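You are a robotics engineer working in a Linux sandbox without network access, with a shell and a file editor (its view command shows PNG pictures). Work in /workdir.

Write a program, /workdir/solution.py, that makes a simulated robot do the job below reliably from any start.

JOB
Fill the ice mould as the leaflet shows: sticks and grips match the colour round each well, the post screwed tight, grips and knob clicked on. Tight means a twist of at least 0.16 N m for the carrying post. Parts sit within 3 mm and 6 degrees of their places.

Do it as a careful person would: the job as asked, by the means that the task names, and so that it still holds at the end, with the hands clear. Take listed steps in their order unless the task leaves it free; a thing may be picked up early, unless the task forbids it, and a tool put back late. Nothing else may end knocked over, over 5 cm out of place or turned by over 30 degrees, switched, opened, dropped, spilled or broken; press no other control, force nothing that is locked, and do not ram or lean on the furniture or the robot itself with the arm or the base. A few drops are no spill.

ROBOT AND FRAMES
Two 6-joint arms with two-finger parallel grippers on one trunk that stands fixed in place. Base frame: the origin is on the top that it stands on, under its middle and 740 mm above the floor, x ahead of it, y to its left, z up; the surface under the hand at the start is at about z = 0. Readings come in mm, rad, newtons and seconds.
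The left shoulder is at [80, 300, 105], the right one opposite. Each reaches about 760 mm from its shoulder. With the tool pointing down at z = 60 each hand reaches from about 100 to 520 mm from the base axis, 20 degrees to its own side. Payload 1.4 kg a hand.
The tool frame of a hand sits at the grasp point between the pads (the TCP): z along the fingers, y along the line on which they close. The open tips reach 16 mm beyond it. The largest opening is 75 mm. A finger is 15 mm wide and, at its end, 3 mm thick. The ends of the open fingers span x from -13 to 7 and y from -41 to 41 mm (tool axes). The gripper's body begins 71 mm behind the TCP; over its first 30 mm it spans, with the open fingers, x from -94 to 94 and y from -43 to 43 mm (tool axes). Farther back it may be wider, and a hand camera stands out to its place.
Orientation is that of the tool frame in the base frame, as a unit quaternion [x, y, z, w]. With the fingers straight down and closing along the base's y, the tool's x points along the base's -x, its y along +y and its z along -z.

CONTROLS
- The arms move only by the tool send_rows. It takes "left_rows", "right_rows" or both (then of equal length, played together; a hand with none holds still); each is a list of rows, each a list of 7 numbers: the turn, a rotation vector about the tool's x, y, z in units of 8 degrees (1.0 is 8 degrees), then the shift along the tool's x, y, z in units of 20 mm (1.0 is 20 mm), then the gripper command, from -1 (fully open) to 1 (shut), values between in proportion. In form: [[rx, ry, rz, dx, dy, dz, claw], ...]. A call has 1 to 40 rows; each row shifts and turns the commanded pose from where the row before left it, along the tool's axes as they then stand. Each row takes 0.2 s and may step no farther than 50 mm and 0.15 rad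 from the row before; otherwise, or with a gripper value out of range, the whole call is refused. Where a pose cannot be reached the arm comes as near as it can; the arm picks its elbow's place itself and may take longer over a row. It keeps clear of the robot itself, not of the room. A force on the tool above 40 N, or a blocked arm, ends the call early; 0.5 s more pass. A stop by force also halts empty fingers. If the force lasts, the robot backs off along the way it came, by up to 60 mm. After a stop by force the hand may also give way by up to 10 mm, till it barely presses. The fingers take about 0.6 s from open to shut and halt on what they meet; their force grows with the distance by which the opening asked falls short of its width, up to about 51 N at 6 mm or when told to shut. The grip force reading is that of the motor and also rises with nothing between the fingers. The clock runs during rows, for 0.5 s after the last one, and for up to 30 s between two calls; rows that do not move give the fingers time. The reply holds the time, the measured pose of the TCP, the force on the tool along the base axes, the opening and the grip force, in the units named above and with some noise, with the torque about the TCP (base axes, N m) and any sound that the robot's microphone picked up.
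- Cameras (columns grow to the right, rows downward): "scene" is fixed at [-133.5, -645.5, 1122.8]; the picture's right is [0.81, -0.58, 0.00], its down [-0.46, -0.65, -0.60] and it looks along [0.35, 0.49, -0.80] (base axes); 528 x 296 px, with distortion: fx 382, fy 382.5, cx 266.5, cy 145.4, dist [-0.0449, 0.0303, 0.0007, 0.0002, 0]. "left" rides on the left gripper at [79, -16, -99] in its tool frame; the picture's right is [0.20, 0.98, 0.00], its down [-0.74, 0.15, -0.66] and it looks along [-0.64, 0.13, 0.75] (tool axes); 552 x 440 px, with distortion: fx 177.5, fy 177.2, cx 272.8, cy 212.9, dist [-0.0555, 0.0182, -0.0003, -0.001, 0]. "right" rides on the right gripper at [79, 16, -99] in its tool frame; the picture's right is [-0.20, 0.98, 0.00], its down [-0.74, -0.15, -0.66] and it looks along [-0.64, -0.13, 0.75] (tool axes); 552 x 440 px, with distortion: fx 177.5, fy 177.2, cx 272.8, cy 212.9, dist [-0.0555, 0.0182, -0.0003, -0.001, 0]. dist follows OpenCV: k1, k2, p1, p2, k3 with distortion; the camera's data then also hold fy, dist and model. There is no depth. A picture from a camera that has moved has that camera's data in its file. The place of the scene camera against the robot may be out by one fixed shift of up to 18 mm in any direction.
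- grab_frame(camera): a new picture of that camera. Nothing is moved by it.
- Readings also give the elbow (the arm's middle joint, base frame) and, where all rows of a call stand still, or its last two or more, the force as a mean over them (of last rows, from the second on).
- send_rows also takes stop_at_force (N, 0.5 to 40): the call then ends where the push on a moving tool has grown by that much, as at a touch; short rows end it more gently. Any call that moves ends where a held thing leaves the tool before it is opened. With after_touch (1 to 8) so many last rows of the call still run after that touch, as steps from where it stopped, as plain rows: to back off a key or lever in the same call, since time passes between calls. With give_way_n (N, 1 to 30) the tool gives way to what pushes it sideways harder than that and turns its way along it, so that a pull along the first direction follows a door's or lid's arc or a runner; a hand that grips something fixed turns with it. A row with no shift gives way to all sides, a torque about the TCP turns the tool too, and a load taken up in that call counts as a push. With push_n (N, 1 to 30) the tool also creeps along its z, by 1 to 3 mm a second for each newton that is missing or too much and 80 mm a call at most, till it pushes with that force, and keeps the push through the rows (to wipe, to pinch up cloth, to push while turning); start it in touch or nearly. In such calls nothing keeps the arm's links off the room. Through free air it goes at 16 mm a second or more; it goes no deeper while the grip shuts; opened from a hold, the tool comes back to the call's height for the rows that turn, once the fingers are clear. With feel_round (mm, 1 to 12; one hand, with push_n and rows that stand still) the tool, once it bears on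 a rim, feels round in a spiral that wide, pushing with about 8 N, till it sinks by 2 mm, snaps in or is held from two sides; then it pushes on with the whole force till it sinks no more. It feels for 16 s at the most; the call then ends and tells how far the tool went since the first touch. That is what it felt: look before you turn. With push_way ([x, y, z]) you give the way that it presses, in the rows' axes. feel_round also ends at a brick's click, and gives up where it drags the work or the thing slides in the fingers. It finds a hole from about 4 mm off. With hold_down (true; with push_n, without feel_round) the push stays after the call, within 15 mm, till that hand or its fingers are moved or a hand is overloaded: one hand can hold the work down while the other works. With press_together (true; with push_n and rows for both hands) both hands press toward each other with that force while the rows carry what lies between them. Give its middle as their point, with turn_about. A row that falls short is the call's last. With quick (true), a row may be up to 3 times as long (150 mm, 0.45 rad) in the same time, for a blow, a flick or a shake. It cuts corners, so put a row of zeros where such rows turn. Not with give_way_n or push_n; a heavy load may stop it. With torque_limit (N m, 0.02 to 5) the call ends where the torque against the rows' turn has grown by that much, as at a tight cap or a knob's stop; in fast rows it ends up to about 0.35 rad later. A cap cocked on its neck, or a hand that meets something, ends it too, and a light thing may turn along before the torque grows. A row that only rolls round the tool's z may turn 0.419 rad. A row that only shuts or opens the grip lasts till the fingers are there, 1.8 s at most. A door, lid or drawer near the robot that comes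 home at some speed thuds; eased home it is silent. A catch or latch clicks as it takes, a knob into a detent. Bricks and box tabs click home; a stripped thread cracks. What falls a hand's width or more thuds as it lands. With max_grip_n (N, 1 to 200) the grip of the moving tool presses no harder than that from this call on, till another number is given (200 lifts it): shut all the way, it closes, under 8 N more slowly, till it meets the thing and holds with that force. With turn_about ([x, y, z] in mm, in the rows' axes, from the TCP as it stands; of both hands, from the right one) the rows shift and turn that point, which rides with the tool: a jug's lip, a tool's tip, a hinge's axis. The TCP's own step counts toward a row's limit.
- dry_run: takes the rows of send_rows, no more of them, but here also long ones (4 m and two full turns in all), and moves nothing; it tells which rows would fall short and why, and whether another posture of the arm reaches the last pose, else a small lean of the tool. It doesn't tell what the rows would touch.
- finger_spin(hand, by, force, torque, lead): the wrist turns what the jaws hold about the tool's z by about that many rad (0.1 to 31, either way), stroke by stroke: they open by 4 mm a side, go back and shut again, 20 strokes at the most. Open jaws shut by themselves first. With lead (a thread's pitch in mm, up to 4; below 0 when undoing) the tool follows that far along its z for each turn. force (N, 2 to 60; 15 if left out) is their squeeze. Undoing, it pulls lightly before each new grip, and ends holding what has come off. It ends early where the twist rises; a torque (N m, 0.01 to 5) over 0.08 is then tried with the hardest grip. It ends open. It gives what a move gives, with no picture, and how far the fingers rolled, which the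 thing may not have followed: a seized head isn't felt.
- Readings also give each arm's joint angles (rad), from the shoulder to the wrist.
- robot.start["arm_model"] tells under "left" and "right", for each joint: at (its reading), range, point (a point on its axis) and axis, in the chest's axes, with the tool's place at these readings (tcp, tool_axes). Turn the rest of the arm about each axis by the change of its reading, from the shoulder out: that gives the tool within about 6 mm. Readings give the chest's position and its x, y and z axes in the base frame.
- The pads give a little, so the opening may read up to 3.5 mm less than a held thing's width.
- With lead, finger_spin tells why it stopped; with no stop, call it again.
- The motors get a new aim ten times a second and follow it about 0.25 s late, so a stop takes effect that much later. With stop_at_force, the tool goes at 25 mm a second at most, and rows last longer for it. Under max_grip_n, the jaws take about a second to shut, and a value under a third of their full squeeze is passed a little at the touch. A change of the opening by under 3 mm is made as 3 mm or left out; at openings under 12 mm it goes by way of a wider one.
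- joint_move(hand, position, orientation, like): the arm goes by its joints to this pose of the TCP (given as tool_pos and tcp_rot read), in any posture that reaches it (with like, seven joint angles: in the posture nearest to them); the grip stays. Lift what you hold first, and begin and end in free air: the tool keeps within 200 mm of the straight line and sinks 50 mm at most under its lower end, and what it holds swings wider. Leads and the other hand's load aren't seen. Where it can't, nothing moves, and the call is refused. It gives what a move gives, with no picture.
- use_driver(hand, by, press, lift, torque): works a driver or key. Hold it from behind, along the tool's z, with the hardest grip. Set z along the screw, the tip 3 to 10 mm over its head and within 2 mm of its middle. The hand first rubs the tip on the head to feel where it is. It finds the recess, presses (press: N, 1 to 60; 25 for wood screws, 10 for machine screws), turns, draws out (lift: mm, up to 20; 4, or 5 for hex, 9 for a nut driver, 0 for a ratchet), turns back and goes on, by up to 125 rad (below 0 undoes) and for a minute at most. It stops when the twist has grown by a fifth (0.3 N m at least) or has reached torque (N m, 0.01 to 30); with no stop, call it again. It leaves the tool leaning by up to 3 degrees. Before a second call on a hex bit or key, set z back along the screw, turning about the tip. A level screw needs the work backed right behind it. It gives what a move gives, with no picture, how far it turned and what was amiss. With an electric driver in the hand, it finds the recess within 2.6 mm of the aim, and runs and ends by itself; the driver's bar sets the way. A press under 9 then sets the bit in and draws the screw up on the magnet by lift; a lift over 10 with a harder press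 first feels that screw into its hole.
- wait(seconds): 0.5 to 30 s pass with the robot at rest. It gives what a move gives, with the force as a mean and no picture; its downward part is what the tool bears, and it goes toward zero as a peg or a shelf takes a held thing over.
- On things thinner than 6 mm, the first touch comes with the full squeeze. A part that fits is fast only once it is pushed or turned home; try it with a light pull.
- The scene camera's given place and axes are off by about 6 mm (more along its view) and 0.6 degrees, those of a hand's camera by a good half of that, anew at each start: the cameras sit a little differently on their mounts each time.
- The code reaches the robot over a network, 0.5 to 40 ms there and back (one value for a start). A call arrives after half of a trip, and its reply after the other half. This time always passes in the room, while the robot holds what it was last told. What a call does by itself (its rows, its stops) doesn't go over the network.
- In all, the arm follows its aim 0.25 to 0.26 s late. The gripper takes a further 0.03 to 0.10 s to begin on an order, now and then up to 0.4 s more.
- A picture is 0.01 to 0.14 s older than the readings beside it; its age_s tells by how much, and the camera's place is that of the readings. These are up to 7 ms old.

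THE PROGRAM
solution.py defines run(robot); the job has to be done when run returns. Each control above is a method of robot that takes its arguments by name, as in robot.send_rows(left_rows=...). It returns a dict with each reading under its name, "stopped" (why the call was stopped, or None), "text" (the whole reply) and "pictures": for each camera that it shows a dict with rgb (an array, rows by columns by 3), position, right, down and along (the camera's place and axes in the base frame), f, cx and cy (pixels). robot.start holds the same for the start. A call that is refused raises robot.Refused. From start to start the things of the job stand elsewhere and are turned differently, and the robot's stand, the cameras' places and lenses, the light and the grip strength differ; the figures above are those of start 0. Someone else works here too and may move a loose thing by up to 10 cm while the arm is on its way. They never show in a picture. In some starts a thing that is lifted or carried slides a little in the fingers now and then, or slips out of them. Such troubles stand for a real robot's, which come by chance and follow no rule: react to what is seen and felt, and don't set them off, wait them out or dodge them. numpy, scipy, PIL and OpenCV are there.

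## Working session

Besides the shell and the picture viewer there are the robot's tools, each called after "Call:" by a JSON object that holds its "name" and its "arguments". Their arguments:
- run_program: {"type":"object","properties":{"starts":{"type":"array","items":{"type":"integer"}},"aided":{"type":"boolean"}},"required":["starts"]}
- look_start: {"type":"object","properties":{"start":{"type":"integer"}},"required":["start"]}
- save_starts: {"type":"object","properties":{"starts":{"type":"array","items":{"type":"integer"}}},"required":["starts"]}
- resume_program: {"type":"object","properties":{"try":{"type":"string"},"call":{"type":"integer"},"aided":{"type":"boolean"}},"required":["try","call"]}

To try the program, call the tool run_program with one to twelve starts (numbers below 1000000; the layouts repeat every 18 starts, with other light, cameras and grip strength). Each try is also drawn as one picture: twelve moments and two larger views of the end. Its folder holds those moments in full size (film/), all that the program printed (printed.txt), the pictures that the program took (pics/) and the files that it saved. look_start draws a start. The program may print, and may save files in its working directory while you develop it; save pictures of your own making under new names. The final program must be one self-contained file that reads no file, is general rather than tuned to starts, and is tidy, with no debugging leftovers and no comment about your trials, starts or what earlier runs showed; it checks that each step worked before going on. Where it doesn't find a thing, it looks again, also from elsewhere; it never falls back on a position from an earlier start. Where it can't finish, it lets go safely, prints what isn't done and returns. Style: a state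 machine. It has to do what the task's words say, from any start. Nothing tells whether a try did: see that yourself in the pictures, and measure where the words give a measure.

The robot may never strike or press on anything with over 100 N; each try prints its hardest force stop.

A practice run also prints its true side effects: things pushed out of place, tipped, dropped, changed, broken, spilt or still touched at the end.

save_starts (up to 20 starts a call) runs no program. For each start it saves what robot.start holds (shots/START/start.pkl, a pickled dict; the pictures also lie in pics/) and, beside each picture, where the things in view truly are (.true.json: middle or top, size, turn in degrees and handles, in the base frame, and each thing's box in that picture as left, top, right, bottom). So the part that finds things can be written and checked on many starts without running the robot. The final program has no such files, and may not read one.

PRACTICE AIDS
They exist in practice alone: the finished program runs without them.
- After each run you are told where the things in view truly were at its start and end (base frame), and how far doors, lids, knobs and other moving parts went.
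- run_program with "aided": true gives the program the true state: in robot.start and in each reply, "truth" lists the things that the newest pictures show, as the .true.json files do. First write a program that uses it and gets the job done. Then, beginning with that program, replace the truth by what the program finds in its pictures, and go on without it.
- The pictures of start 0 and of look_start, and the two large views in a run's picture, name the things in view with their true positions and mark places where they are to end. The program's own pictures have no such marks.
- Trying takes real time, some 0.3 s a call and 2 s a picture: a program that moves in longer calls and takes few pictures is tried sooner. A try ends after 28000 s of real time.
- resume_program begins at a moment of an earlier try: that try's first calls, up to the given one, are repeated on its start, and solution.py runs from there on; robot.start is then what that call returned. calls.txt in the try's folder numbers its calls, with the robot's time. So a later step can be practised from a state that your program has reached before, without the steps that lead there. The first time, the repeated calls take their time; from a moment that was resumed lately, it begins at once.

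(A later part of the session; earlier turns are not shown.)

```bash
cd /workdir && wc -l src/*.py && cat mk.sh && cat src/g_table.py
```

```text
   152 src/a_geom.py
   171 src/b_vision.py
   356 src/c_parts.py
    70 src/d_hand.py
   265 src/e_arm.py
   196 src/f_plan.py
   222 src/g_table.py
   486 src/t_task.py
   128 src/z_dev.py
  2046 total
#!/bin/bash
# mk.sh final | dev ['python appended, e.g. _CFG["stop"]=...']
cd /workdir
cat src/[a-s]_*.py > lib.py
case "$1" in
 final) cat lib.py src/t_task.py > solution.py;;
 dev) cat lib.py src/t_task.py src/z_dev.py > solution.py; echo "$2" >> solution.py;;
 *) cat lib.py "$@" src/z_dev.py > solution.py;;
esac
cat lib.py src/t_task.py src/z_dev.py > whole.py
python3 -m py_compile solution.py
# ---------------------------------------------------------------- what is where

Site = namedtuple("Site", "kind well")   # the well is None for the block's middle
POST = Site("post", None)
SITES = [POST, *(Site(kind, k) for kind in ("tube", "stick", "grip") for k in range(6)), Site("knob", None)]
TRAY_SIDE = {"post": "right", "tube": "left", "stick": "left", "grip": "right", "knob": "right"}
PARKED = {side: Pose([210, 470 * s, 220], attitude(0.85 * s, 0.3)) for side, s in SIDE.items()}


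def in_block(site, height):
    """A point on a site's axis, in the block's frame."""
    return height * UP + (0 if site.well is None else WELL_CIRCLE * level(site.well * np.pi / 3))


class Table:
    """What is known of the things on the table."""

    def __init__(self):
        self.block, self.votes, self.begun = None, np.zeros((6, 3)), False
        self.loose, self.vacated, self.seen, self.filled = [], [], [], []

    def colour(self, site):
        return COLOURS[self.votes[site.well].argmax()] if site.kind in ("stick", "grip") else None

    def seated(self, site):
        """The part that belongs on a site, in the block's frame."""
        return Part(site.kind, self.colour(site), in_block(site, HANDLING[site.kind].seat))

    def solids(self, without=None):
        return [*(part for part in self.loose if part is not without),
                *(self.seated(site).moved(self.block.frame()) for site in self.filled)]

    def next_sites(self):
        """The empty sites of the first step that isn't finished."""
        empty = [site for site in SITES if site not in self.filled]
        return [site for site in empty if site.kind == empty[0].kind]

    def missing(self, load=None):
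        """How many parts of each kind and colour are needed but not found."""
        needed = Counter((site.kind, self.colour(site)) for site in SITES if site not in self.filled)
        return needed - Counter((part.kind, part.colour) for part in [*self.loose, load] if part)

    def bounds(self):
        """Two corners of the area that the block and the parts take up."""
        spread = np.array([self.block.centre + BLOCK_RADIUS * level(heading) for heading in (0.0, np.pi / 2, -np.pi / 2)]
                          + [foot + [15, 0, 0] for foot in self.seen])
        return spread.min(0), spread.max(0)

    def obstacles(self, arm, without=None, site=None):
        """All that an arm has to keep clear of; with a site, apart from what lies right under the fingers there."""
        other = -SIDE[arm.side]
        unseen = max([TRAY_TOP + SHAPES[kind][-1][2] for kind, _ in self.missing(arm.load)], default=0)
        cylinders = [[*arm.foot[:2], 60, 115], [*arm.foot[:2], 38, 180], [60, 300 * other, 70, 500], [210, 470 * other, 140, 500],
                     [0, 0, 60, 600], wall(np.zeros(2), np.pi, 600)]   # the robot itself and its camera's pole
        if self.block is None:
            return Obstacles([*cylinders, wall(np.zeros(2), 0.0, unseen)])
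        centre, (low, high) = self.block.centre, self.bounds()
        cylinders += [wall(high + 25, 0.0, 60), wall(high + 60, 0.0, 600)]
        cylinders += [wall(high + 70, np.pi / 2, 100), wall(low - 70, -np.pi / 2, 100)]
        cylinders += [wall(centre + 125 * level(heading), heading, unseen) for heading in np.pi / 2 * np.arange(1, 4)]
        top = BLOCK_TOP + (unseen if self.begun else 0) - (12 if site else 0)
        cylinders += [[*centre[:2], BLOCK_RADIUS + 1, top], [*centre[:2], 5, BLOCK_TOP + 15]]
        for part in self.solids(without):
            if not site or norm((part.foot - self.block.frame()(in_block(site, 0)))[:2]) > 5:
                cylinders += part.cylinders()
        return Obstacles(cylinders)

    def find_block(self, view):
        """The block's frame from a search of the whole picture, with the wells numbered as before; or None."""
        seated = [self.seated(site) for site in self.filled]
        frame = find_block(view, seated, self.block.turn if self.block else 0.0)
        if frame is None:
            return None
        votes = ring_colours(view, frame, [part.moved(frame) for part in seated])
        steps = max((0, 1, -1), key=lambda k: (np.roll(votes, -k, 0) * self.votes).sum())
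        return frame @ Pose(np.zeros(3), rot_z(steps * np.pi / 3))

    def refit(self, view, part, aside=4.0, reaches=(7, 5, 3, 2), start=0.0):
        sunk = -1 if part.lies() else COLLAR.get(part.kind, -1)
        return Fit(view, part.shifted(start), standing(aside, 1.0), self.solids(part), sunk, reaches)

    def seek(self, view, part):
        """The part's fit at its known place, or else a good one close by."""
        fit = self.refit(view, part)
        if fit.agreed < 0.5 and fit.shown > 0.4:
            starts = np.vstack([10 * k * level(np.arange(6 * k) * np.pi / (3 * k)) for k in (1, 2)])
            near = max((self.refit(view, part, start=start) for start in starts), key=lambda fit: fit.agreed * (fit.shown > 0.5))
            fit = near if near.shown > 0.5 and near.agreed > 0.68 else fit
        return fit

    def review(self, view, parts):
        """Corrects the places of parts that the picture shows well; forgets those that are gone, and gives them."""
        gone = []
        for part in (part for part in parts if steep(view, part.foot)):
            fit = self.seek(view, part)
            if fit.shown > 0.7 and fit.agreed < 0.3:
                gone.append(part)
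            elif fit.shown > 0.7 and fit.agreed > 0.68 and norm(fit.part.foot - part.foot) > 6:
                part.foot = fit.part.foot
        self.loose = [part for part in self.loose if part not in gone]
        return gone

    def places(self, step):
        """A grid over the table, and over the block once a part may have got there."""
        x, y = np.meshgrid(np.arange(70, 600, step), np.arange(-640, 560, step), indexing="ij")
        places = np.stack([x, y, np.full_like(x, TRAY_TOP)], -1).reshape(-1, 3)
        on_block = norm((places - self.block.centre)[:, :2]) < BLOCK_RADIUS + 5
        places[on_block, 2] = BLOCK_TOP
        return places if self.begun else places[~on_block]

    def search(self, views, kinds):
        for (kind, colour), count in sorted(self.missing().items(), key=lambda item: item[0][1] is None):
            if kind in kinds:
                found = search_parts(views, kind, colour, count, self.solids(), self.places(3.0))
                self.loose += found
                self.seen += [part.foot for part in found]

    def search_fallen(self, views):
        places, (low, high) = self.places(4.0), self.bounds()
        places = places[(places[:, 0] < high[0] + 25) & (places[:, 1] > low[1] - 70) & (places[:, 1] < high[1] + 70)]
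        return max((search_fallen(views, kind, colour, self.solids(), places) for kind, colour in self.missing()),
                   key=lambda found: found[0])

    def take(self, part):
        self.loose.remove(part)
        self.begun = True
        if part.kind not in COLLAR and not part.lies():
            self.vacated.append(part.foot)

    def free_spots(self):
        """Flat places: on the trays where something has stood, or on the block while that is bare."""
        if not self.filled:
            return list(self.block.frame()(25 * level(np.pi / 6 + np.arange(6) * np.pi / 3)))
        return [spot for spot in self.vacated if all(norm((spot - part.foot)[:2]) > part.radius + 28 for part in self.loose)]


# ---------------------------------------------------------------- choosing the next move

# A part is taken by an arm with the tool at a pose, and brought to a site or else stood on a spot of a tray.
Move = namedtuple("Move", "merit side part grasp site spot", defaults=(None,) * 5)
NO_MOVE = Move(-np.inf)
GOOD_MOVE, FAIR_MOVE = 11.0, 0.0
LEANS = np.arange(-0.32, 0.85, 0.07)
RIGHTING_LEANS = np.outer(np.arange(0.7, 1.55, 0.1), [1, -1]).ravel()


def placing_stance(table, arm, load, site, spot, part=None):
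    """The best stance for bringing a load to a site or spot; the part is that load while it still stands on the table."""
    obstacles = table.obstacles(arm, without=part, site=site)
    if site is None:
        return best_stance(arm, load, spot, HOVER, obstacles)
    handling, clicking = HANDLING[site.kind], site.kind in CLICKING
    lowest = handling.seat - 2 if clicking else handling.steps[-1][0]
    return best_stance(arm, load, table.block.frame()(in_block(site, lowest)), max(handling.entry + 20 - lowest, HOVER),
                       obstacles, clicking)


def best_move(table, arm, parts, site, spot, liked_lean):
    """The best way for one arm to bring one of the parts to a site or spot; nearer parts are tried first."""
    best, placing = NO_MOVE, {}
    for part in sorted(parts, key=lambda part: norm(part.foot - arm.foot)):
        obstacles = table.obstacles(arm, without=part)
        for lean in sorted(LEANS, key=lambda lean: abs(lean - liked_lean)):
            load, cost = held(part, lean), 8 * abs(lean - liked_lean)
            if best.merit > BEST_STANCE - 2 - cost:
                break
            if lean not in placing:
                placing[lean] = placing_stance(table, arm, load, site, spot, part)[0]
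            if placing[lean] - cost > best.merit:
                merit, heading = best_stance(arm, load, part.foot, HOVER, obstacles)
                if min(merit, placing[lean]) - cost > best.merit:
                    best = Move(min(merit, placing[lean]) - cost, arm.side, part, upright(load, part.foot, heading), site, spot)
        if best.merit >= min(GOOD_MOVE, max(placing.values()) - 3):
            break
    return best


def righting_move(table, arms, part):
    """The best way to take a lying part with such a lean that a turn of the hand stands it on a free spot."""
    best, heading = NO_MOVE, np.arctan2(part.axis[1], part.axis[0])
    toppling = np.arccos(part.axis[2]) * level(heading + np.pi / 2)
    for arm in arms.values():
        obstacles = table.obstacles(arm, without=part)
        for share, lean in product((1.0, 0.72, 0.55), RIGHTING_LEANS):
            load = held(part, lean, share)
            grasp = upright(load, part.foot, heading + np.pi * (lean < 0)).turned(toppling, part.foot)
            merit = stance_merit(arm, grasp.shifted(7 * UP), HANDLING[part.kind].opening, HOVER, obstacles, False, best.merit)
            for spot in table.free_spots():
                if merit > best.merit:
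                    move = Move(min(merit, best_stance(arm, load, spot, HOVER, obstacles)[0]), arm.side, part, grasp, None, spot)
                    best = move if move.merit > best.merit else best
    if best.side is None:
        raise Trouble("no arm can stand the fallen %s up" % part)
    return best


def next_move(table, arms, liked_lean):
    """Fills the farthest empty site first; where no arm reaches both part and site, one hands it on to the other."""
    sites = table.next_sites()
    near = arms[TRAY_SIDE[sites[0].kind]]
    far = arms[OTHER[near.side]]
    site = max(sites, key=lambda site: norm(table.block.frame()(in_block(site, 0)) - near.foot))
    parts = [part for part in table.loose if (part.kind, part.colour) == (site.kind, table.colour(site))]
    if all(part.lies() for part in parts):
        return righting_move(table, arms, parts[0])
    parts = [part for part in parts if not part.lies()]
    best = best_move(table, near, parts, site, None, liked_lean)
    if best.merit < GOOD_MOVE - 4:
        best = max(best, best_move(table, far, parts, site, None, liked_lean), key=lambda move: move.merit)
    if best.merit >= FAIR_MOVE:
        return best
    for giver, taker in ((near, near), (near, far), (far, near)):
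        for spot in sorted(table.free_spots(), key=lambda spot: max(norm(spot - giver.foot), norm(spot - taker.foot)))[:3]:
            if best_move(table, taker, [Part(site.kind, table.colour(site), spot)], site, None, liked_lean).merit > FAIR_MOVE + 2:
                relay = best_move(table, giver, parts, None, spot, liked_lean)
                if relay.merit > FAIR_MOVE:
                    return relay
    if best.side is None:
        raise Trouble("no arm can bring the %s to its place" % table.seated(site))
    return best
```

```bash
cd /workdir && cat src/t_task.py | head -520
```

```text
# ---------------------------------------------------------------- the job

SIGHTINGS = 8             # pictures of the block that calibrate an arm
CLUTCH_GRIP = 12          # N: slips on the post before its thread can come to harm
TIGHT_TWIST = 0.25        # N m beyond the joints' friction; 0.16 are asked for
CLICK_FORCES = (20, 26, 32)
NUDGES = [np.zeros(3), np.zeros(3), *(1.5 * level(np.arange(4) * np.pi / 2))]
MOST_TROUBLES = 25


class State(Enum):
    START = auto()
    CHOOSE = auto()
    CALIBRATE = auto()
    LINK = auto()
    LOCATE = auto()
    SURVEY = auto()
    FIND_FALLEN = auto()
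    PICK = auto()
    CARRY = auto()
    ALIGN = auto()
    LOWER = auto()
    CLICK = auto()
    RELEASE = auto()
    CHECK = auto()
    SET_DOWN = auto()
    STAND = auto()
    SCREW = auto()
    RECOVER = auto()
    FINISH = auto()


class Job:
    """The state machine: each state is a method that gives the next state."""

    def __init__(self, robot):
        self.robot, self.table, self.random = robot, Table(), np.random.default_rng(0)
        self.arms = {side: Arm(robot, side) for side in SIDE}
        self.arm, self.blocks, self.linked, self.tight = self.arms["left"], {}, False, False
        self.move, self.heading, self.frame, self.spot, self.attempts, self.regrip = NO_MOVE, 0.0, None, None, 0, False
        self.block_lost, self.lost_at, self.searches, self.views = False, None, 0, []
        self.troubles, self.unchecked, self.unclicked = 0, None, []

    def run(self, state=State.START):
        while state:
            try:
                state = getattr(self, state.name.lower())()
            except (Trouble, self.robot.Refused) as trouble:
                print("%s: %s" % (state.name, trouble))
                self.troubles += 1
                state = State.RECOVER if self.troubles < MOST_TROUBLES else State.FINISH

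    # ---- helpers

    def travel(self, goal):
        """Moves the working arm round all obstacles to a pose or to joint positions."""
        arm = self.arm
        arm.resync()
        goal = arm.line(goal, goal)[-1] if isinstance(goal, Pose) else goal
        arm.follow(arm.paced(route(arm, goal, self.table.obstacles(arm), self.random)))

    def use(self, side):
        """Parks the working arm if the other one is to work."""
        if side != self.arm.side:
            self.travel(PARKED[self.arm.side])
            self.arm = self.arms[side]
        return self.arm

    def look_round(self, foci, spread, earlier):
        self.travel(viewpoint(self.arm, foci, spread, earlier, self.table.obstacles(self.arm), self.random))
        return self.arm.look()

    def sight_load(self, view, settle=False):
        arm = self.arm
        if not arm.holds():
            raise Trouble("the %s has left the fingers" % arm.load)
        self.regrip |= not fills(arm.load, arm.gap)
        arm.load = fit_load(view, arm.pose(), arm.load, self.table.solids(), settle, knocked=self.attempts > 0)

    def sight(self, load_too=True):
        """Finds the block, and the held part, in a new picture."""
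        arm, table = self.arm, self.table
        view, solids = arm.look(), table.solids()
        if arm.load:
            if load_too:
                self.sight_load(view)
            solids.append(arm.load.moved(arm.pose()))
        self.frame = fit_rings(view, table.block, solids, 3.0, 0.008)
        if self.frame is None:
            self.block_lost = True
            raise Trouble("the block isn't where it was")
        table.block = Block.at(self.frame)
        return view

    def aim(self, height):
        """The tool pose that holds the load at this height over its site."""
        foot = self.frame(in_block(self.move.site, height) + NUDGES[self.attempts % len(NUDGES)])
        return upright(self.arm.load, foot, self.heading)

    def load_offset(self):
        """Where the load's foot is against its site, at the height of the block's top."""
        return self.frame.inverse()(self.arm.pose()(self.arm.load.foot)) - in_block(self.move.site, 0)

    def try_again(self, why):
        """Lifts the load for another attempt; after several it is put down and taken anew."""
        load, self.attempts = self.arm.load, self.attempts + 1
        if not self.arm.rise(HANDLING[load.kind].entry + 14 - self.load_offset()[2]):
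            return State.RELEASE
        if self.attempts % len(NUDGES) == 0:
            self.regrip = True
            raise Trouble("the %s %s" % (load, why))
        return State.ALIGN

    def swing(self, load, foot, heading, free=True):
        """Turns the hand about the upright through a point, to a heading."""
        headings = np.linspace(self.heading, heading, int(abs(heading - self.heading) / 0.13) + 2)[1:]
        path = [self.arm.joints(upright(load, foot, heading)) for heading in headings]
        if min(map(joint_room, path)) < 0:
            raise Trouble("the %s arm can't turn so far" % self.arm.side)
        self.arm.follow(path, free)
        self.heading = heading

    # ---- states

    def start(self):
        for side, arm in self.arms.items():
            arm.move(Pose(arm.pose().p + 40 * UP, attitude(0.0, 0.25)), Pose([340, 310 * SIDE[side], 200], attitude(0.0, 0.43)),
                     *([PARKED[side]] if arm is not self.arm else []), free=False)
        return State.CHOOSE

    def choose(self):
        table = self.table
        if self.block_lost:
            return State.LOCATE
        if self.unchecked:
            return State.CHECK
        if self.arm.load:
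            return State.SET_DOWN if self.regrip else State.CARRY
        for side in SIDE:
            if side not in self.blocks:
                self.use(side)
                return State.CALIBRATE
            if len(self.blocks) == 2 and not self.linked:
                return State.LINK
            if any(TRAY_SIDE[kind] == side for kind, _ in table.missing()) and (self.linked or self.searches < 2):
                return State.SURVEY
        if POST in table.filled and not self.tight:
            return State.SCREW
        if not table.next_sites():
            return State.FINISH
        self.move, self.attempts, self.regrip = next_move(table, self.arms, (0.38, 0.24, 0.52)[self.troubles % 3]), 0, False
        self.use(self.move.side)
        return State.PICK

    def calibrate(self):
        """Looks at the block from many poses, which shows how the arm and its camera truly stand."""
        arm, table, s = self.arm, self.table, SIDE[self.arm.side]
        self.travel(Pose([290, 150 * s - 50, 190], attitude(-0.8 * s, 0.35)))
        views, sightings, tour = [arm.first_view], [], []
        for _ in range(3 * SIGHTINGS):
            view = arm.look()
            views.append(view)
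            frame = fit_rings(view, table.block, [], 10, 0.04, (10, 7, 4, 2.5, 2)) if sightings else None
            if frame is None:
                frame, sightings, tour = table.find_block(view), [], []
            if frame is None:
                self.travel(viewpoint(arm, [[330, -30, 0]], 150, views[1:], table.obstacles(arm), self.random))
                continue
            table.votes += ring_colours(view, frame, [])
            sightings.append((view, frame.inverse() @ view.pose))
            fingers = fit_fingers(views, arm.given_mount)
            table.block, misfit = arm.calibrate(sightings, fingers)
            while misfit > 1.5 and len(sightings) > 2:   # the block has been moved since the first of them
                del sightings[0]
                table.block, misfit = arm.calibrate(sightings, fingers)
            if len(sightings) == SIGHTINGS:
                self.blocks[arm.side] = table.block
                return State.CHOOSE
            tour = tour or calibration_poses(arm, table.block, [view.q for view, _ in sightings], SIGHTINGS - len(sightings),
                                             table.obstacles(arm), self.random)
            self.travel(tour.pop(0))
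        raise Trouble("the block can't be found")

    def link(self):
        """Shifts the right arm's frame onto the left one's, so that both see the block in one place."""
        left, right = self.blocks["left"], self.blocks["right"]
        if norm(left.centre - right.centre) > 30:
            self.use("left")
            self.locate()
            left = self.table.block
        self.arms["right"].base = left.frame() @ right.frame().inverse() @ self.arms["right"].base
        self.table.block, self.linked = left, True
        return State.CHOOSE

    def locate(self):
        """Finds the block after it has been moved."""
        table, views = self.table, []
        for count in range(5):
            views.append(self.look_round([table.block.centre], 70 + 20 * count, views))
            frame = table.find_block(views[-1])
            if frame is not None:
                table.block, self.block_lost = Block.at(frame), False
                return State.CHOOSE
        raise Trouble("the block can't be found")

    def survey(self):
        """Looks for the missing parts: where one was lost, else on their tray's side and then on the other side."""
        table, views = self.table, []
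        side = min(TRAY_SIDE[kind] for kind, _ in table.missing())
        kinds = [kind for kind in TRAY_SIDE if TRAY_SIDE[kind] == side]
        lost = self.lost_at is not None
        if lost:
            side, foci, spread = self.arm.side, [self.lost_at], 80
        else:
            side = OTHER[side] if self.linked and self.searches % 3 == 2 else side
            foci, spread = [table.block.centre + [-10, 260 * SIDE[side], 0]], 120
        over_tray = not lost and side == TRAY_SIDE[kinds[0]]
        self.lost_at, self.searches = None, self.searches + 1
        self.use(side)
        for count in range(5):
            views.append(self.look_round(foci, spread, views))
            table.review(views[-1], table.loose)
            if count:
                table.search(views, kinds)
                if not any(kind in kinds for kind, _ in table.missing()):
                    self.searches = 0
                    return State.CHOOSE
                found = [part.foot for part in table.loose if part.kind in kinds]
                foci, spread = (found, 60) if found and count < 3 and over_tray else (foci, 1.3 * spread)
        self.views = views
        return State.FIND_FALLEN

    def find_fallen(self):
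        """Searches the survey's pictures for a missing part that lies on its side, and makes sure of it from close by."""
        table, views = self.table, []
        agreed, part = table.search_fallen(self.views)
        if agreed > 0.45:
            for _ in range(3):
                views.append(self.look_round([part.middle()], 25, views))
            agreed, part = table.search_fallen(views)
        if agreed < 0.52:
            raise Trouble("not found: " + ", ".join(str(Part(kind, colour, UP)) for kind, colour in table.missing()))
        table.loose.append(part)
        self.searches = 0
        return State.CHOOSE

    def pick(self):
        arm, table, part, grasp = self.arm, self.table, self.move.part, self.move.grasp
        arm.opening = HANDLING[part.kind].opening
        self.travel(grasp.shifted(HOVER * UP))
        view = arm.look()
        fit = table.seek(view, part)
        gone = table.review(view, [other for other in table.loose if 0 < norm(other.foot - part.foot) < 150])
        if fit.agreed < 0.45:
            table.loose.remove(part)
            gone.append(part)
        if gone:
            self.lost_at = gone[-1].foot
            raise Trouble("the %s isn't where it was" % gone[-1])
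        if norm(fit.part.foot - part.foot) > 9:
            part.foot = fit.part.foot
            raise Trouble("the %s stands a little aside" % part)
        for _ in range(3):
            grasp, part.foot = grasp.shifted(fit.part.foot - part.foot), fit.part.foot
            arm.move(grasp.shifted(18 * UP), grasp)
            if abs(grasp.inverse()(arm.pose()(PAD))[1]) > 4.5:
                raise Trouble("the fingers don't get round the %s" % part)
            close = table.refit(arm.look(), part, 2.0, (5, 3, 2))
            fit = close if close.agreed > 0.45 else fit
            if norm((arm.pose()(PAD) - grasp(PAD) - (fit.part.foot - part.foot)) * [0.8, 0.8, 1]) < 3.2:
                break
        table.take(part)
        arm.jaws(0)
        load = fit.part.moved(arm.pose().inverse())
        if not fills(load, arm.gap):
            self.lost_at = part.foot
            raise Trouble("the fingers missed the %s" % part)
        load.foot[1] -= (load.foot + held_at(load) * load.axis)[1]   # the jaws centre it
        arm.load, arm.sounds, self.spot = load, "", part.foot
        if not (arm.rise(HOVER) and fills(load, arm.gap)):
            raise Trouble("the %s doesn't come up with the hand" % part)
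        self.sight_load(arm.look(), settle=True)
        return State.CARRY

    def carry(self):
        arm, table, site = self.arm, self.table, self.move.site
        _, self.heading = placing_stance(table, arm, arm.load, site, self.move.spot)
        if site is None or self.heading is None:
            return State.SET_DOWN
        self.travel(upright(arm.load, table.block.frame()(in_block(site, HANDLING[site.kind].entry + 20)), self.heading))
        return State.ALIGN

    def align(self):
        """Brings the load's foot just over its site, by eye."""
        arm = self.arm
        for count in range(7):
            before = arm.load
            self.sight()
            if norm(arm.load.foot - before.foot) > 4:
                raise Trouble("the %s has slid in the fingers" % arm.load)
            goal = self.aim(HANDLING[arm.load.kind].entry + 6)
            if count and norm((arm.pose()(arm.load.foot) - goal(arm.load.foot))[:2]) < 1.2 + 0.09 * count ** 2:
                return State.LOWER
            arm.arrive(goal, arm.load.foot)
        raise Trouble("the %s can't be brought over its place" % arm.load)

    def lower(self):
        """Lowers the load gently past the rim that it has to clear, and on; where it catches it is rocked."""
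        arm, kind = self.arm, self.arm.load.kind
        for step, (height, limit) in enumerate(HANDLING[kind].steps):
            pose = self.aim(height)
            arm.move(pose, speed=5 + 4 * step, finish=4, free=False)
            for rocked in (False, True):
                if step == 0:
                    self.sight(load_too=kind not in HIDDEN)
                offset = self.load_offset()
                if offset[2] < limit and norm(offset[:2]) < 7:
                    break
                if rocked or norm(offset[:2]) > 7:
                    return self.try_again("doesn't go into place")
                arm.rock(pose, pose(arm.load.foot) + (offset[2] - height) * UP, self.heading)
        return State.CLICK if kind in CLICKING else State.RELEASE

    def click(self):
        """Pushes the load home, harder and harder till it is heard to snap."""
        arm, q, pushed = self.arm, self.arm.at(), 0
        with suppress(Trouble):   # a hard push may count as a blocked arm
            for force in CLICK_FORCES:
                arm.press(q, np.linspace(pushed, force, int((force - pushed) / 6) + 2)[1:])
                pushed = force
                if arm.heard_click() or norm(arm.force) > 31:
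                    break
        arm.press(q, [pushed / 2, 0])
        if not arm.heard_click():
            if self.attempts < 4:
                return self.try_again("doesn't click")
            self.unclicked.append(self.move.site)
        return State.RELEASE

    def release(self):
        arm, opening = self.arm, HANDLING[self.move.site.kind].opening
        arm.load, self.unchecked = None, self.move.site
        self.table.filled.append(self.move.site)
        arm.jaws(opening)
        if arm.gap < opening - 5:   # the fingers are caught in what is underneath and would take it along
            arm.jaws(0)
            arm.rise(12)
            arm.jaws(opening)
        arm.rise(HOVER + 5)
        return State.CHECK

    def check(self):
        """Makes sure by eye that the last part is in its place, from elsewhere if it doesn't show."""
        table, site, views = self.table, self.unchecked, []
        while True:
            views.append(self.sight())
            part = table.seated(site).moved(self.frame)
            others = [other for other in table.solids() if norm((other.foot - part.foot)[:2]) > 5]
            fit = Fit(views[-1], part, standing(1.5, 3.0), others, HIDDEN.get(site.kind, -1))
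            absent = fit.shown > 0.3 and fit.agreed < (0.25 if site.kind in HIDDEN else 0.45)
            if fit.shown > 0.3 and not absent or len(views) == 3:
                break
            self.travel(viewpoint(self.arm, [part.foot], 50, views, table.obstacles(self.arm), self.random))
        self.unchecked = None
        if absent:
            table.filled.remove(site)
            self.lost_at = part.foot
            raise Trouble("the %s isn't in its place" % part)
        return State.CHOOSE

    def set_down(self):
        """Brings the load over a free spot, to be taken again from there."""
        arm, table, load = self.arm, self.table, self.arm.load
        spots = [self.move.spot] if self.move.site is None else table.free_spots() or [self.spot]
        (_, heading), self.spot = max(((placing_stance(table, arm, load, None, spot), spot) for spot in spots),
                                      key=lambda choice: choice[0][0])
        if heading is None:
            raise Trouble("there is no place to put the %s down" % load)
        self.travel(upright(load, self.spot + 30 * UP, heading))
        self.sight_load(arm.look())
        arm.move(upright(arm.load, self.spot + 10 * UP, heading), speed=12)
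        return State.STAND

    def stand(self):
        """Lowers the load till it is felt to stand, and lets go of it."""
        arm, load, start = self.arm, self.arm.load, self.arm.pose()
        with suppress(Trouble):   # a load that is barely held may leave the fingers as it lands
            for depth in np.arange(5, (start(load.foot) - self.spot)[2] + 20, 5):
                arm.move(start.shifted(-depth * UP), speed=6, finish=5, free=False)
                if arm.pose().p[2] - start.p[2] + depth > 3.5:
                    break
        self.table.loose.append(Part(load.kind, load.colour, [*arm.pose()(load.foot)[:2], self.spot[2]]))
        arm.load = None
        arm.jaws(HANDLING[load.kind].opening)
        arm.rise(HOVER + 5)
        return State.CHOOSE

    def screw(self):
        """Runs the post down stroke by stroke with a grip that slips when it is home, then tightens it."""
        table, opening = self.table, HANDLING["post"].opening
        post = Part("post", None, table.block.centre + 2 * UP)
        sweeps = {side: widest_sweep(arm, post, table.obstacles(arm, site=POST)) for side, arm in self.arms.items()}
        side = max(sweeps, key=lambda side: sweeps[side][0] * (1.15 if side == self.arm.side else 1))
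        sweep, load, headings = sweeps[side]
        if not sweep:
            raise Trouble("no arm can turn the post")
        arm, middle = self.use(side), np.mean(headings)
        arm.opening, self.heading = opening, middle
        self.travel(upright(load, post.foot + (HOVER + 5) * UP, middle))
        self.sight()
        foot = self.frame(2 * UP)
        arm.move(upright(load, foot + 30 * UP, middle), upright(load, foot, middle))
        self.swing(load, foot, middle - 0.2)
        friction, turned = arm.torque[2], 0.0
        while not self.tight:
            if turned > 50:
                raise Trouble("the post doesn't get tight")
            arm.resync()
            self.swing(load, foot, headings[0])
            arm.jaws(0, CLUTCH_GRIP)
            if abs(arm.gap - post.width(HANDLING["post"].grasp)) > 6:
                self.unchecked = POST
                raise Trouble("the fingers missed the post")
            self.swing(load, foot - 4 * UP, headings[-1], free=False)
            turned, home = turned + sweep, arm.torque[2] - friction > 0.1
            arm.jaws(opening)
            if home or turned > 32:
                self.tight = self.tighten(load, foot, middle)
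        self.swing(load, foot, middle)
        arm.rise(HOVER + 5)
        return State.CHOOSE

    def tighten(self, load, foot, middle):
        """Turns the post on in small steps with the full grip; tells whether the twist has come up."""
        arm = self.arm
        self.swing(load, foot, middle + 0.35)
        self.swing(load, foot, middle + 0.2)
        friction, twist = arm.torque[2], 0.0
        arm.jaws(0)
        while twist < TIGHT_TWIST and self.heading > middle - 0.25:
            self.swing(load, foot - 5 * UP, self.heading - 0.03, free=False)
            twist = arm.torque[2] - friction
        arm.jaws(HANDLING["post"].opening)
        return twist >= TIGHT_TWIST

    def recover(self):
        """Gets the hand free and up after any trouble."""
        arm = self.arm
        arm.mishaps.append(arm.pose())
        if arm.load and not arm.holds():
            self.lost_at, arm.load = arm.pose().p, None
        if not arm.load:
            if arm.opening == 0 and arm.gap > 2:
                arm.jaws(min(arm.gap + 8, FULL_GAP))
            arm.rise(45)
            arm.jaws(max(arm.opening, 40))
            return State.CHOOSE
        over_spot = norm((arm.pose()(arm.load.foot) - self.spot)[:2]) < 8
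        if over_spot and not fills(arm.load, arm.gap):   # it has slipped on the way up, and is too weakly held to be carried
            return State.STAND
        if not (arm.rise(20) and arm.rise(25)):
            return State.STAND if over_spot or self.move.site is None else State.RELEASE
        self.sight_load(arm.look())
        return State.CHOOSE

    def finish(self):
        """Lets go of everything, takes the hands away, and tells what isn't done."""
        for step in (self.let_go, lambda: self.travel(PARKED[self.arm.side])):
            try:
                step()
            except (Trouble, self.robot.Refused) as trouble:
                print("FINISH: %s" % trouble)
        undone = ["the %s isn't on" % self.table.seated(site) for site in SITES if site not in self.table.filled]
        undone += ["the %s wasn't heard to click" % self.table.seated(site) for site in self.unclicked]
        undone += [] if self.tight else ["the post isn't tight"]
        print("Not done: " + "; ".join(undone) if undone else "The mould is filled.")

    def let_go(self):
        if self.recover() is State.CHOOSE and self.arm.load:
            self.set_down()
        if self.arm.load:
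            self.stand()


def run(robot):
    Job(robot).run()
```

```bash
cd /workdir && cat src/c_parts.py
```

```text
# ---------------------------------------------------------------- parts

# Each shape is a stack of cylinders (radius, from, to), measured from its foot.
SHAPES = {
    "post": [(9.7, 0, 79), (13.6, 79, 100), (5.0, 100, 114)],
    "tube": [(14.3, 0, 2.5), (17.0, 2.5, 50)],
    "stick": [(8.8, 0, 2.5), (10.7, 2.5, 60), (9.3, 60, 61.5)],
    "grip": [(20.7, 0, 29), (19.3, 29, 30.5), (8.0, 30.5, 48), (6.9, 48, 49)],
    "knob": [(14.2, 0, 1), (15.2, 1, 18.5), (19.4, 18.5, 20), (21.0, 20, 28.5), (18.4, 28.5, 31)],
}
TOP_EDGES = {"post": ("plain", 13.3, 100), "tube": ("ridge", 15.25, 50), "stick": ("plain", 9.3, 61.5)}
COLLAR = {"post": 18, "stick": 12}
WEIGHTS = {"post": 1.5}
COLOURS = ("purple", "orange", "green")

# grasp: height of the pads above the part's foot; opening: of the jaws, to go round it.
# Then heights of its foot above the block: where it meets what it goes on, and at home; and the steps by which
# it is lowered, each as the height aimed at and the height that it has to get below.
Handling = namedtuple("Handling", "grasp opening entry seat steps")
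HANDLING = {
    "post": Handling(88, 44, 14, 0, ((6.5, 10.5), (1, 9))),
    "tube": Handling(36, 48, 0, -19, ((-8, -4), (-20, -14))),
    "stick": Handling(53, 36, 31, -15, ((22.5, 26.5), (-4, 4))),
    "grip": Handling(45, 32, 43, 20, ((24, 27.9),)),
    "knob": Handling(22, 56, 114, 100, ((106.5, 110.5), (100, 107))),
}
HIDDEN = {"tube": 21, "stick": 48}   # so much of a seated part is out of sight
CLICKING = ("grip", "knob")
HOVER = 40.0


class Part:
    def __init__(self, kind, colour, foot, axis=UP):
        self.kind, self.colour, self.foot, self.axis = kind, colour, np.array(foot, float), unit(np.array(axis, float))
        self.shape = SHAPES[kind]
        self.height, self.radius = self.shape[-1][2], max(step[0] for step in self.shape)

    def __str__(self):
        return " ".join(filter(None, [self.colour, self.kind]))

    def moved(self, pose):
        return Part(self.kind, self.colour, pose(self.foot), pose.R @ self.axis)

    def shifted(self, by):
        return Part(self.kind, self.colour, self.foot + by, self.axis)

    def middle(self):
        return self.foot + self.axis * self.height / 2

    def lies(self):
        return self.axis[2] < 0.7

    def width(self, height):
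        """What the pads feel at this height over the foot."""
        return 2 * max((radius for radius, low, high in self.shape if low - 4 < height < high + 6), default=-FULL_GAP)

    def surface(self):
        return np.vstack([self.circle(radius, height, 0, 8)[0] for radius, low, high in self.shape
                          for height in np.linspace(low, high, int((high - low) / 20) + 2)])

    def cylinders(self):
        """Upright cylinders (x, y, radius, top) that contain the part."""
        if self.lies():
            return [[x, y, radius + 1, z + radius] for radius, low, high in self.shape
                    for x, y, z in self.foot + np.arange(low, high + 4, 8)[:, None] * self.axis]
        return [[*self.foot[:2], radius, self.foot[2] + high] for radius, _, high in self.shape
                if not any(wider > radius and higher > high for wider, _, higher in self.shape)]

    def blocks(self, eye, points, margin, beyond=1.0):
        """Whether the line of sight to each point (or so many times as far) passes through the part."""
        start, rays = eye - self.foot, points - eye
        z, dz = start @ self.axis, rays @ self.axis
        dz = np.where(abs(dz) < 1e-6, 1e-6, dz)
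        start, rays = start - z * self.axis, rays - dz[:, None] * self.axis
        a, b = (rays * rays).sum(1) + 1e-9, rays @ start
        hit = np.zeros(len(points), bool)
        for radius, low, high in self.shape:
            root = b * b - a * (start @ start - (radius + margin) ** 2)
            half = np.sqrt(np.maximum(root, 0))
            t0, t1 = (low - margin - z) / dz, (high + margin - z) / dz
            enter = np.maximum(np.maximum((-b - half) / a, np.minimum(t0, t1)), 0)
            leave = np.minimum(np.minimum((half - b) / a, np.maximum(t0, t1)), beyond)
            hit |= (root > 0) & (enter < leave)
        return hit

    def outline(self, eye, spacing=2.0):
        """Points on the part's silhouette, the directions along it, and those out of it."""
        toward = eye - self.foot
        toward = toward - (toward @ self.axis) * self.axis
        pieces = []
        for radius, low, high in self.shape:
            pieces += [self.circle(radius, low, -1, spacing), self.circle(radius, high, 1, spacing)]
            if norm(toward) > 1.05 * radius:
                heights = np.arange(low + spacing, high - spacing / 2, spacing)[:, None]
                for graze in np.arccos(radius / norm(toward)) * np.array([1, -1]):
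                    radial = rot(graze * self.axis) @ unit(toward)
                    pieces.append(np.broadcast_arrays(self.foot + heights * self.axis + radius * radial, self.axis, radial))
        edge = np.concatenate(pieces, 1)
        return edge[:, ~self.blocks(eye, edge[0] + 0.05 * edge[2], 0.0, beyond=9.0)]

    def circle(self, radius, height, facing, spacing):
        u = unit(np.cross(self.axis, [0.8, 0.5, 0.3]))
        angles = np.arange(0, 2 * np.pi, spacing / radius)[:, None]
        radial = np.cos(angles) * u + np.sin(angles) * np.cross(self.axis, u)
        return np.array([self.foot + height * self.axis + radius * radial, np.cross(self.axis, radial), radial + facing * self.axis])

    def edges(self, eye, sunk):
        """The edges to be looked for, each with the way in which it shows; the lowest so many mm are out of sight."""
        outline = self.outline(eye)
        heights = (outline[0] - self.foot) @ self.axis
        if self.kind not in TOP_EDGES:
            return [("colour", outline[:, heights > sunk])]
        style, radius, height = TOP_EDGES[self.kind]
        top = self.circle(radius, height, 0, 1.5)
        return [("plain" if self.kind == "post" else "colour", outline[:, (heights > sunk) & (abs(heights - height) > 0.1)]),
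                (style, top[:, ~self.blocks(eye, top[0] + 0.1 * self.axis, 0.0)])]


# The colour of each part: direction in RGB, range of brightness, and the angle at which a colour is no longer like it.
NEUTRAL = (0.577, 0.577, 0.577)
LOOKS = {
    ("stick", "green"): ((0.56, 0.76, 0.33), 50, 170, 0.22), ("grip", "green"): ((0.44, 0.80, 0.41), 110, 300, 0.22),
    ("stick", "orange"): ((0.89, 0.44, 0.13), 140, 290, 0.25), ("grip", "orange"): ((0.85, 0.48, 0.20), 180, 350, 0.18),
    ("stick", "purple"): ((0.81, 0.35, 0.46), 55, 180, 0.25), ("grip", "purple"): ((0.64, 0.38, 0.67), 110, 340, 0.22),
    ("tube", None): (NEUTRAL, 250, 400, 0.13), ("knob", None): (NEUTRAL, 170, 450, 0.09), ("post", None): (NEUTRAL, 130, 450, 0.11),
}


def likeness(rgb, kind, colour):
    """From 0 to 1, how much each pixel has the part's hue."""
    direction, low, _, limit = LOOKS[kind, colour]
    brightness = norm(rgb) + 1e-3
    angle = np.arccos(np.minimum(rgb @ unit(np.array(direction)) / brightness, 1))
    return (np.clip(1 - angle / limit, 0, 0.8) / 0.8 * (brightness > 0.6 * low)).astype(np.float32)


def edge_strength(view, part, style, at, normals, reach):
    """How much each place along the normals looks like the part's edge; 1 is just enough."""
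    offsets, change = view.profiles(view.rgb, at, normals, reach)
    if style == "plain":
        return offsets, norm(change) / 10
    if style == "ridge":
        blue = cv2.GaussianBlur(np.ascontiguousarray(view.rgb[..., 2]), (0, 0), 0.7)
        inner, middle, outer = (view.sample(blue, at[:, None] + (offsets[:, None] + d) * normals[:, None]) for d in (-3, 0, 3))
        return offsets, np.sqrt(np.maximum(middle - inner, 0) * np.maximum(middle - outer, 0)) / 4
    direction, low, high, _ = LOOKS[part.kind, part.colour]
    direction = unit(np.array(direction, np.float32))
    unlike = norm(view.rgb - np.clip(view.rgb @ direction, low, high)[..., None] * direction)
    toward = np.maximum(-view.profiles(unlike, at, normals, reach)[1], 0)
    return offsets, toward / 4 if part.kind == "tube" else np.sqrt(toward * norm(change)) / 12


class Fit:
    """A part moved onto its edges in a picture.

    The columns of spread are the likely moves: shifts of the part's middle and turns about it.
    shown is the share of its edges that is in view, agreed the share of those that fits,
    and ends_agreed the same for the edges that the third move shifts."""

    def __init__(self, view, part, spread, others=(), sunk=-1.0, reaches=(5, 3, 2)):
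        self.part, self.shown, self.agreed, self.ends_agreed, self.covariance = part, 0.0, 0.0, 0.0, spread @ spread.T
        middle, total = part.middle(), np.zeros(spread.shape[1] + 1)

        def motion(x):
            move = spread @ x[:-1]
            return STILL.turned(move[3:], middle).shifted(move[:3])

        for reach in reaches:
            now, rows, count = motion(total), [], 0
            for style, (points, tangents, outward) in part.moved(now).edges(view.pose.p, sunk):
                at, normals = view.across(points, tangents, outward)
                shown = view.shows(points, at, others, 2.0)
                count += len(shown)
                if not shown.any():
                    continue
                points, at, normals = now.inverse()(points[shown]), at[shown], normals[shown]
                offsets, strength = edge_strength(view, part, style, at, normals, reach)
                errors, height = peaks(offsets, strength, np.exp(-(offsets / reach) ** 2 / 2))
                slopes = [((view.pixels(motion(total + 1e-3 * e)(points)) - at) * normals).sum(1) / 1e-3
                          for e in np.eye(len(total))[:-1]]
                swell = 0.0 if style == "ridge" else 0.25
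                rows += list(np.column_stack([errors - swell * total[-1], height > 1, *slopes, np.full(len(at), swell)]))
            if len(rows) < 15:
                return
            rows = np.array(rows)
            errors, found, slopes = rows[:, 0], rows[:, 1], rows[:, 2:]
            step, information = robust_step(slopes, errors, found / 0.8 ** 2, np.eye(len(total)), -total, max(reach / 2, 1.0))
            total += step
        self.part, self.shown = part.moved(motion(total)), len(rows) / count
        fitting = found * (abs(errors - slopes @ step) < 0.9)
        self.agreed, self.ends_agreed = np.mean(fitting), np.average(fitting, weights=abs(slopes[:, 2]))
        self.covariance = spread @ np.linalg.inv(information)[:-1, :-1] @ spread.T


LYING = np.diag([5, 5, 5, 0.1, 0.1, 0.1])


def standing(aside, up):
    return np.diag([aside, aside, up, 0, 0, 0])[:, :3]


def held_at(load):
    """How far from the foot of a held part (tool frame) the pads are."""
    return (PAD - load.foot) @ load.axis


def fills(load, gap, slide=0.0):
    """Whether a held part, slid so far along its axis, is as wide as the gap between the fingers."""
    return abs(load.width(held_at(load) - slide) - gap) < 5


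def slides(load, gap):
    """How far a held part may have slid along its axis."""
    back = np.arange(3.5, max(held_at(load) - HANDLING[load.kind].grasp, 0) + 4, 3.5)
    return [slide for slide in (0, *back, *np.arange(-3.5, -33, -3.5)) if fills(load, gap, slide)]


def fit_load(view, tool, load, solids, settle, knocked):
    """The held part (tool frame): as it was, unless the picture shows clearly that it has slid or swivelled.

    With settle, a good fit close by is taken as well; a part that has been knocked is readily believed to have swivelled."""
    part, jaws, pad = load.moved(tool), tool.R[:, 1], tool(PAD)

    def fit(slide, angle, spread):
        """The spread is that across the pads, toward one of them, along the axis, and of the turns about the first two."""
        start = part.shifted(slide * part.axis).moved(STILL.turned(angle * jaws, pad))
        across = np.cross(jaws, start.axis)
        moves = [[*way, 0, 0, 0] for way in (across, jaws, start.axis)]
        moves += [[*np.cross(way, start.middle() - pad), *way] for way in (across, jaws)]
        return Fit(view, start, np.transpose(moves) * spread, solids)

    def in_hand(fit):
        return fit.part.moved(tool.inverse())

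    if not fills(load, view.gap):   # it has slipped on to a thinner end, and may hang askew
        fits = [fit(slide, angle, [1.5, 0.6, 1.5, 0.02, 0.05]) for slide in slides(load, view.gap) for angle in (0, 0.06, -0.06)]
        return in_hand(max(fits, key=lambda fit: (fit.agreed + fit.ends_agreed) * fills(in_hand(fit), view.gap)))
    fits = [fit(slide, 0, [1.3 if settle else 0.6, 0.4, 1.2, 0, 0]) for slide in slides(load, view.gap)]
    stay, best = fits[0], max(fits, key=lambda fit: fit.ends_agreed * (fit.shown > 0.33))
    if best.shown > 0.33 and best.ends_agreed > max(0.5, stay.ends_agreed + 0.25):
        return in_hand(best)
    if settle:
        return in_hand(stay) if stay.agreed > 0.62 else load
    best = max((fit(0, angle, [0.3, 0.4, 1.0, 0, 0.05]) for angle in (0, 0.06, -0.06)), key=lambda fit: fit.agreed)
    needed = max(0.75, stay.agreed + (-0.02 if knocked else 0.2))
    return in_hand(best) if best.shown > 0.48 and best.agreed > needed and norm(best.part.foot - part.foot) > 1.2 else load


def ring_colours(view, frame, solids):
    """For each well, how much of its ring in the picture has each of the colours."""
    hues = np.array([LOOKS["grip", colour][0] for colour in COLOURS])
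    hues, votes = unit(hues - hues.mean(1, keepdims=True)), np.zeros((6, 3))
    for k in range(6):
        points = frame(WELL_CIRCLE * level(k * np.pi / 3) + 21.5 * level(np.arange(24) * np.pi / 12))
        at = view.pixels(points)
        rgb = view.sample(view.rgb, at)[view.shows(points, at, solids, 2.0)]
        votes[k] = (unit(rgb - rgb.mean(1, keepdims=True)) @ hues.T > 0.8).sum(0) / len(points)
    return votes


def standout(view, kind, colour, feet):
    """How well a part standing on each of the feet would stand out in the picture, and how far that counts."""
    radius, low, high = {"post": (13.6, 100, 100), "stick": (10.7, 14, 56), "knob": (21, 27, 31)}.get(kind, max(SHAPES[kind]))
    u = unit((view.pose.p - feet) * [1, 1, 0])[:, None]
    v = np.cross(UP, u)
    heights = np.linspace(low, high, 4)

    def mean(image, places):
        a, b, z = np.array(places).T[:, :, None]
        at = view.pixels(feet[:, None] + a * u + b * v + z * UP)
        seen = view.sees(at)
        return (view.sample(image, at) * seen).sum(1) / (seen.sum(1) + 1e-6), seen.mean(1)

    r, out, like = 0.65 * radius, radius + 5, likeness(view.rgb, kind, colour)
    inside, seen = mean(like, [(0, b, z) for b in (-r, r) for z in heights] + [(r, 0, low), (-r, 0, high), (0, 0, high)])
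    around = [(0, b, z) for b in (-out, out) for z in heights] + [(-out, 0, high), (-0.7 * out, 0.7 * out, high), (-0.7 * out, -0.7 * out, high)]
    outside, _ = mean(like, around + [(out, 0, -2)] * 2)
    score = inside - outside
    if kind == "post":
        shade = np.log(view.rgb.mean(2) + 10)
        shaft, beside = ([(0, b, z) for b in (-w, w) for z in (20, 35, 50, 65)] for w in (6, 16))
        score = 0.6 * score + np.clip(mean(shade, beside)[0] - mean(shade, shaft)[0], -0.3, 0.3)
    return score, (seen > 0.3) * seen ** 2


def steep(view, feet):
    """Whether the camera looks down on these places steeply enough to tell things apart."""
    toward = view.pose.p - feet
    return (toward[..., 2] > 0.62 * norm(toward)) & view.sees(view.pixels(feet + 25 * UP))


def search_parts(views, kind, colour, count, known, feet):
    """Up to so many parts of one kind that stand on any of these places, apart from the known ones."""
    total, weight = np.zeros(len(feet)), np.zeros(len(feet))
    for view in views:
        near = np.flatnonzero(steep(view, feet))
        score, counts = standout(view, kind, colour, feet[near])
        total[near] += score * counts
        weight[near] += counts
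    score, found = total / (weight + 0.6), []
    for part in known:
        score[norm((feet - part.foot)[:, :2]) < part.radius + 8] = 0
    for _ in range(count + 14):
        best = score.argmax()
        if len(found) == count or score[best] < 0.12:
            break
        fits = [Fit(view, Part(kind, colour, feet[best]), standing(4, 1.5), [*known, *found], COLLAR.get(kind, -1), (7, 5, 3, 2))
                for view in views if steep(view, feet[best])]
        weights = np.array([fit.shown ** 3 / norm(fit.covariance.diagonal()) ** 0.25 for fit in fits]) + 1e-9
        agreed = weights @ [fit.agreed for fit in fits] / weights.sum() if fits else 0.0
        good = agreed > (0.55 if colour else 0.66) and max(fit.shown for fit in fits) > 0.6
        score[norm(feet - feet[best]) < (32 if good else 14)] = 0
        if good:
            weights *= [fit.agreed ** 4 for fit in fits]
            found.append(Part(kind, colour, weights @ [fit.part.foot for fit in fits] / weights.sum()))
    return found


def fallen_guesses(view, kind, colour, known, places):
    """The few ways of lying on one of these places in which a part would stand out best in the picture."""
    model, like = Part(kind, colour, np.zeros(3)), likeness(view.rgb, kind, colour)
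    middles = places + 0.85 * model.radius * UP
    at = view.pixels(middles)
    middles = middles[steep(view, middles) & view.shows(middles, at, known, 3.0) & (view.sample(like, at) > 0.2)]
    axes, heights = level(np.arange(36) * np.pi / 18), np.linspace(0.1, 0.9, 7) * model.height
    radii = np.array([next(radius for radius, _, high in model.shape if height < high) for height in heights])[:, None]
    score, guesses = np.zeros((len(middles), len(axes))), []
    for k, axis in enumerate(axes):
        centres = middles[:, None] + (heights - model.height / 2)[:, None] * axis
        aside = unit(np.cross(axis, view.pose.p - middles))[:, None]
        for way in (aside, -aside):
            inside, outside = view.pixels(centres + way * radii / 2), view.pixels(centres + way * (radii + 5))
            contrast = np.minimum(norm(view.sample(view.rgb, inside) - view.sample(view.rgb, outside)) / 40, 1)
            score[:, k] += (contrast * view.sample(like, inside) * view.sees(outside)).mean(1)
    while len(guesses) < 16 and score.max(initial=0) > 0.4:
        m, k = np.unravel_index(score.argmax(), score.shape)
        score[np.ix_(norm(middles - middles[m]) < 10, axes @ axes[k] > 0.9)] = 0
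        guesses.append(Part(kind, colour, middles[m] - axes[k] * model.height / 2, axes[k]))
    return guesses


def search_fallen(views, kind, colour, known, places):
    """How well a part on its side fits the pictures at its best place, and the part there."""
    return max((fit_fallen(views[k:] + views[:k], guess, known) for k, view in enumerate(views)
                for guess in fallen_guesses(view, kind, colour, known, places)), key=lambda found: found[0], default=(0.0, None))


def fit_fallen(views, part, known):
    """How well a lying part fits the pictures, in which it is fitted one after the other, and where it then is."""
    views, spread, fits = [view for view in views if steep(view, part.middle())], LYING, []
    for view in 2 * views:
        fits.append(Fit(view, part, spread, known, -1, (7, 5, 3, 2)))
        part, spread = fits[-1].part, np.linalg.cholesky(fits[-1].covariance + 0.03 * LYING ** 2)
    fits = fits[len(views):]
    return sum(fit.agreed * fit.shown for fit in fits) / (sum(fit.shown for fit in fits) + 0.3) * part.lies(), part
```

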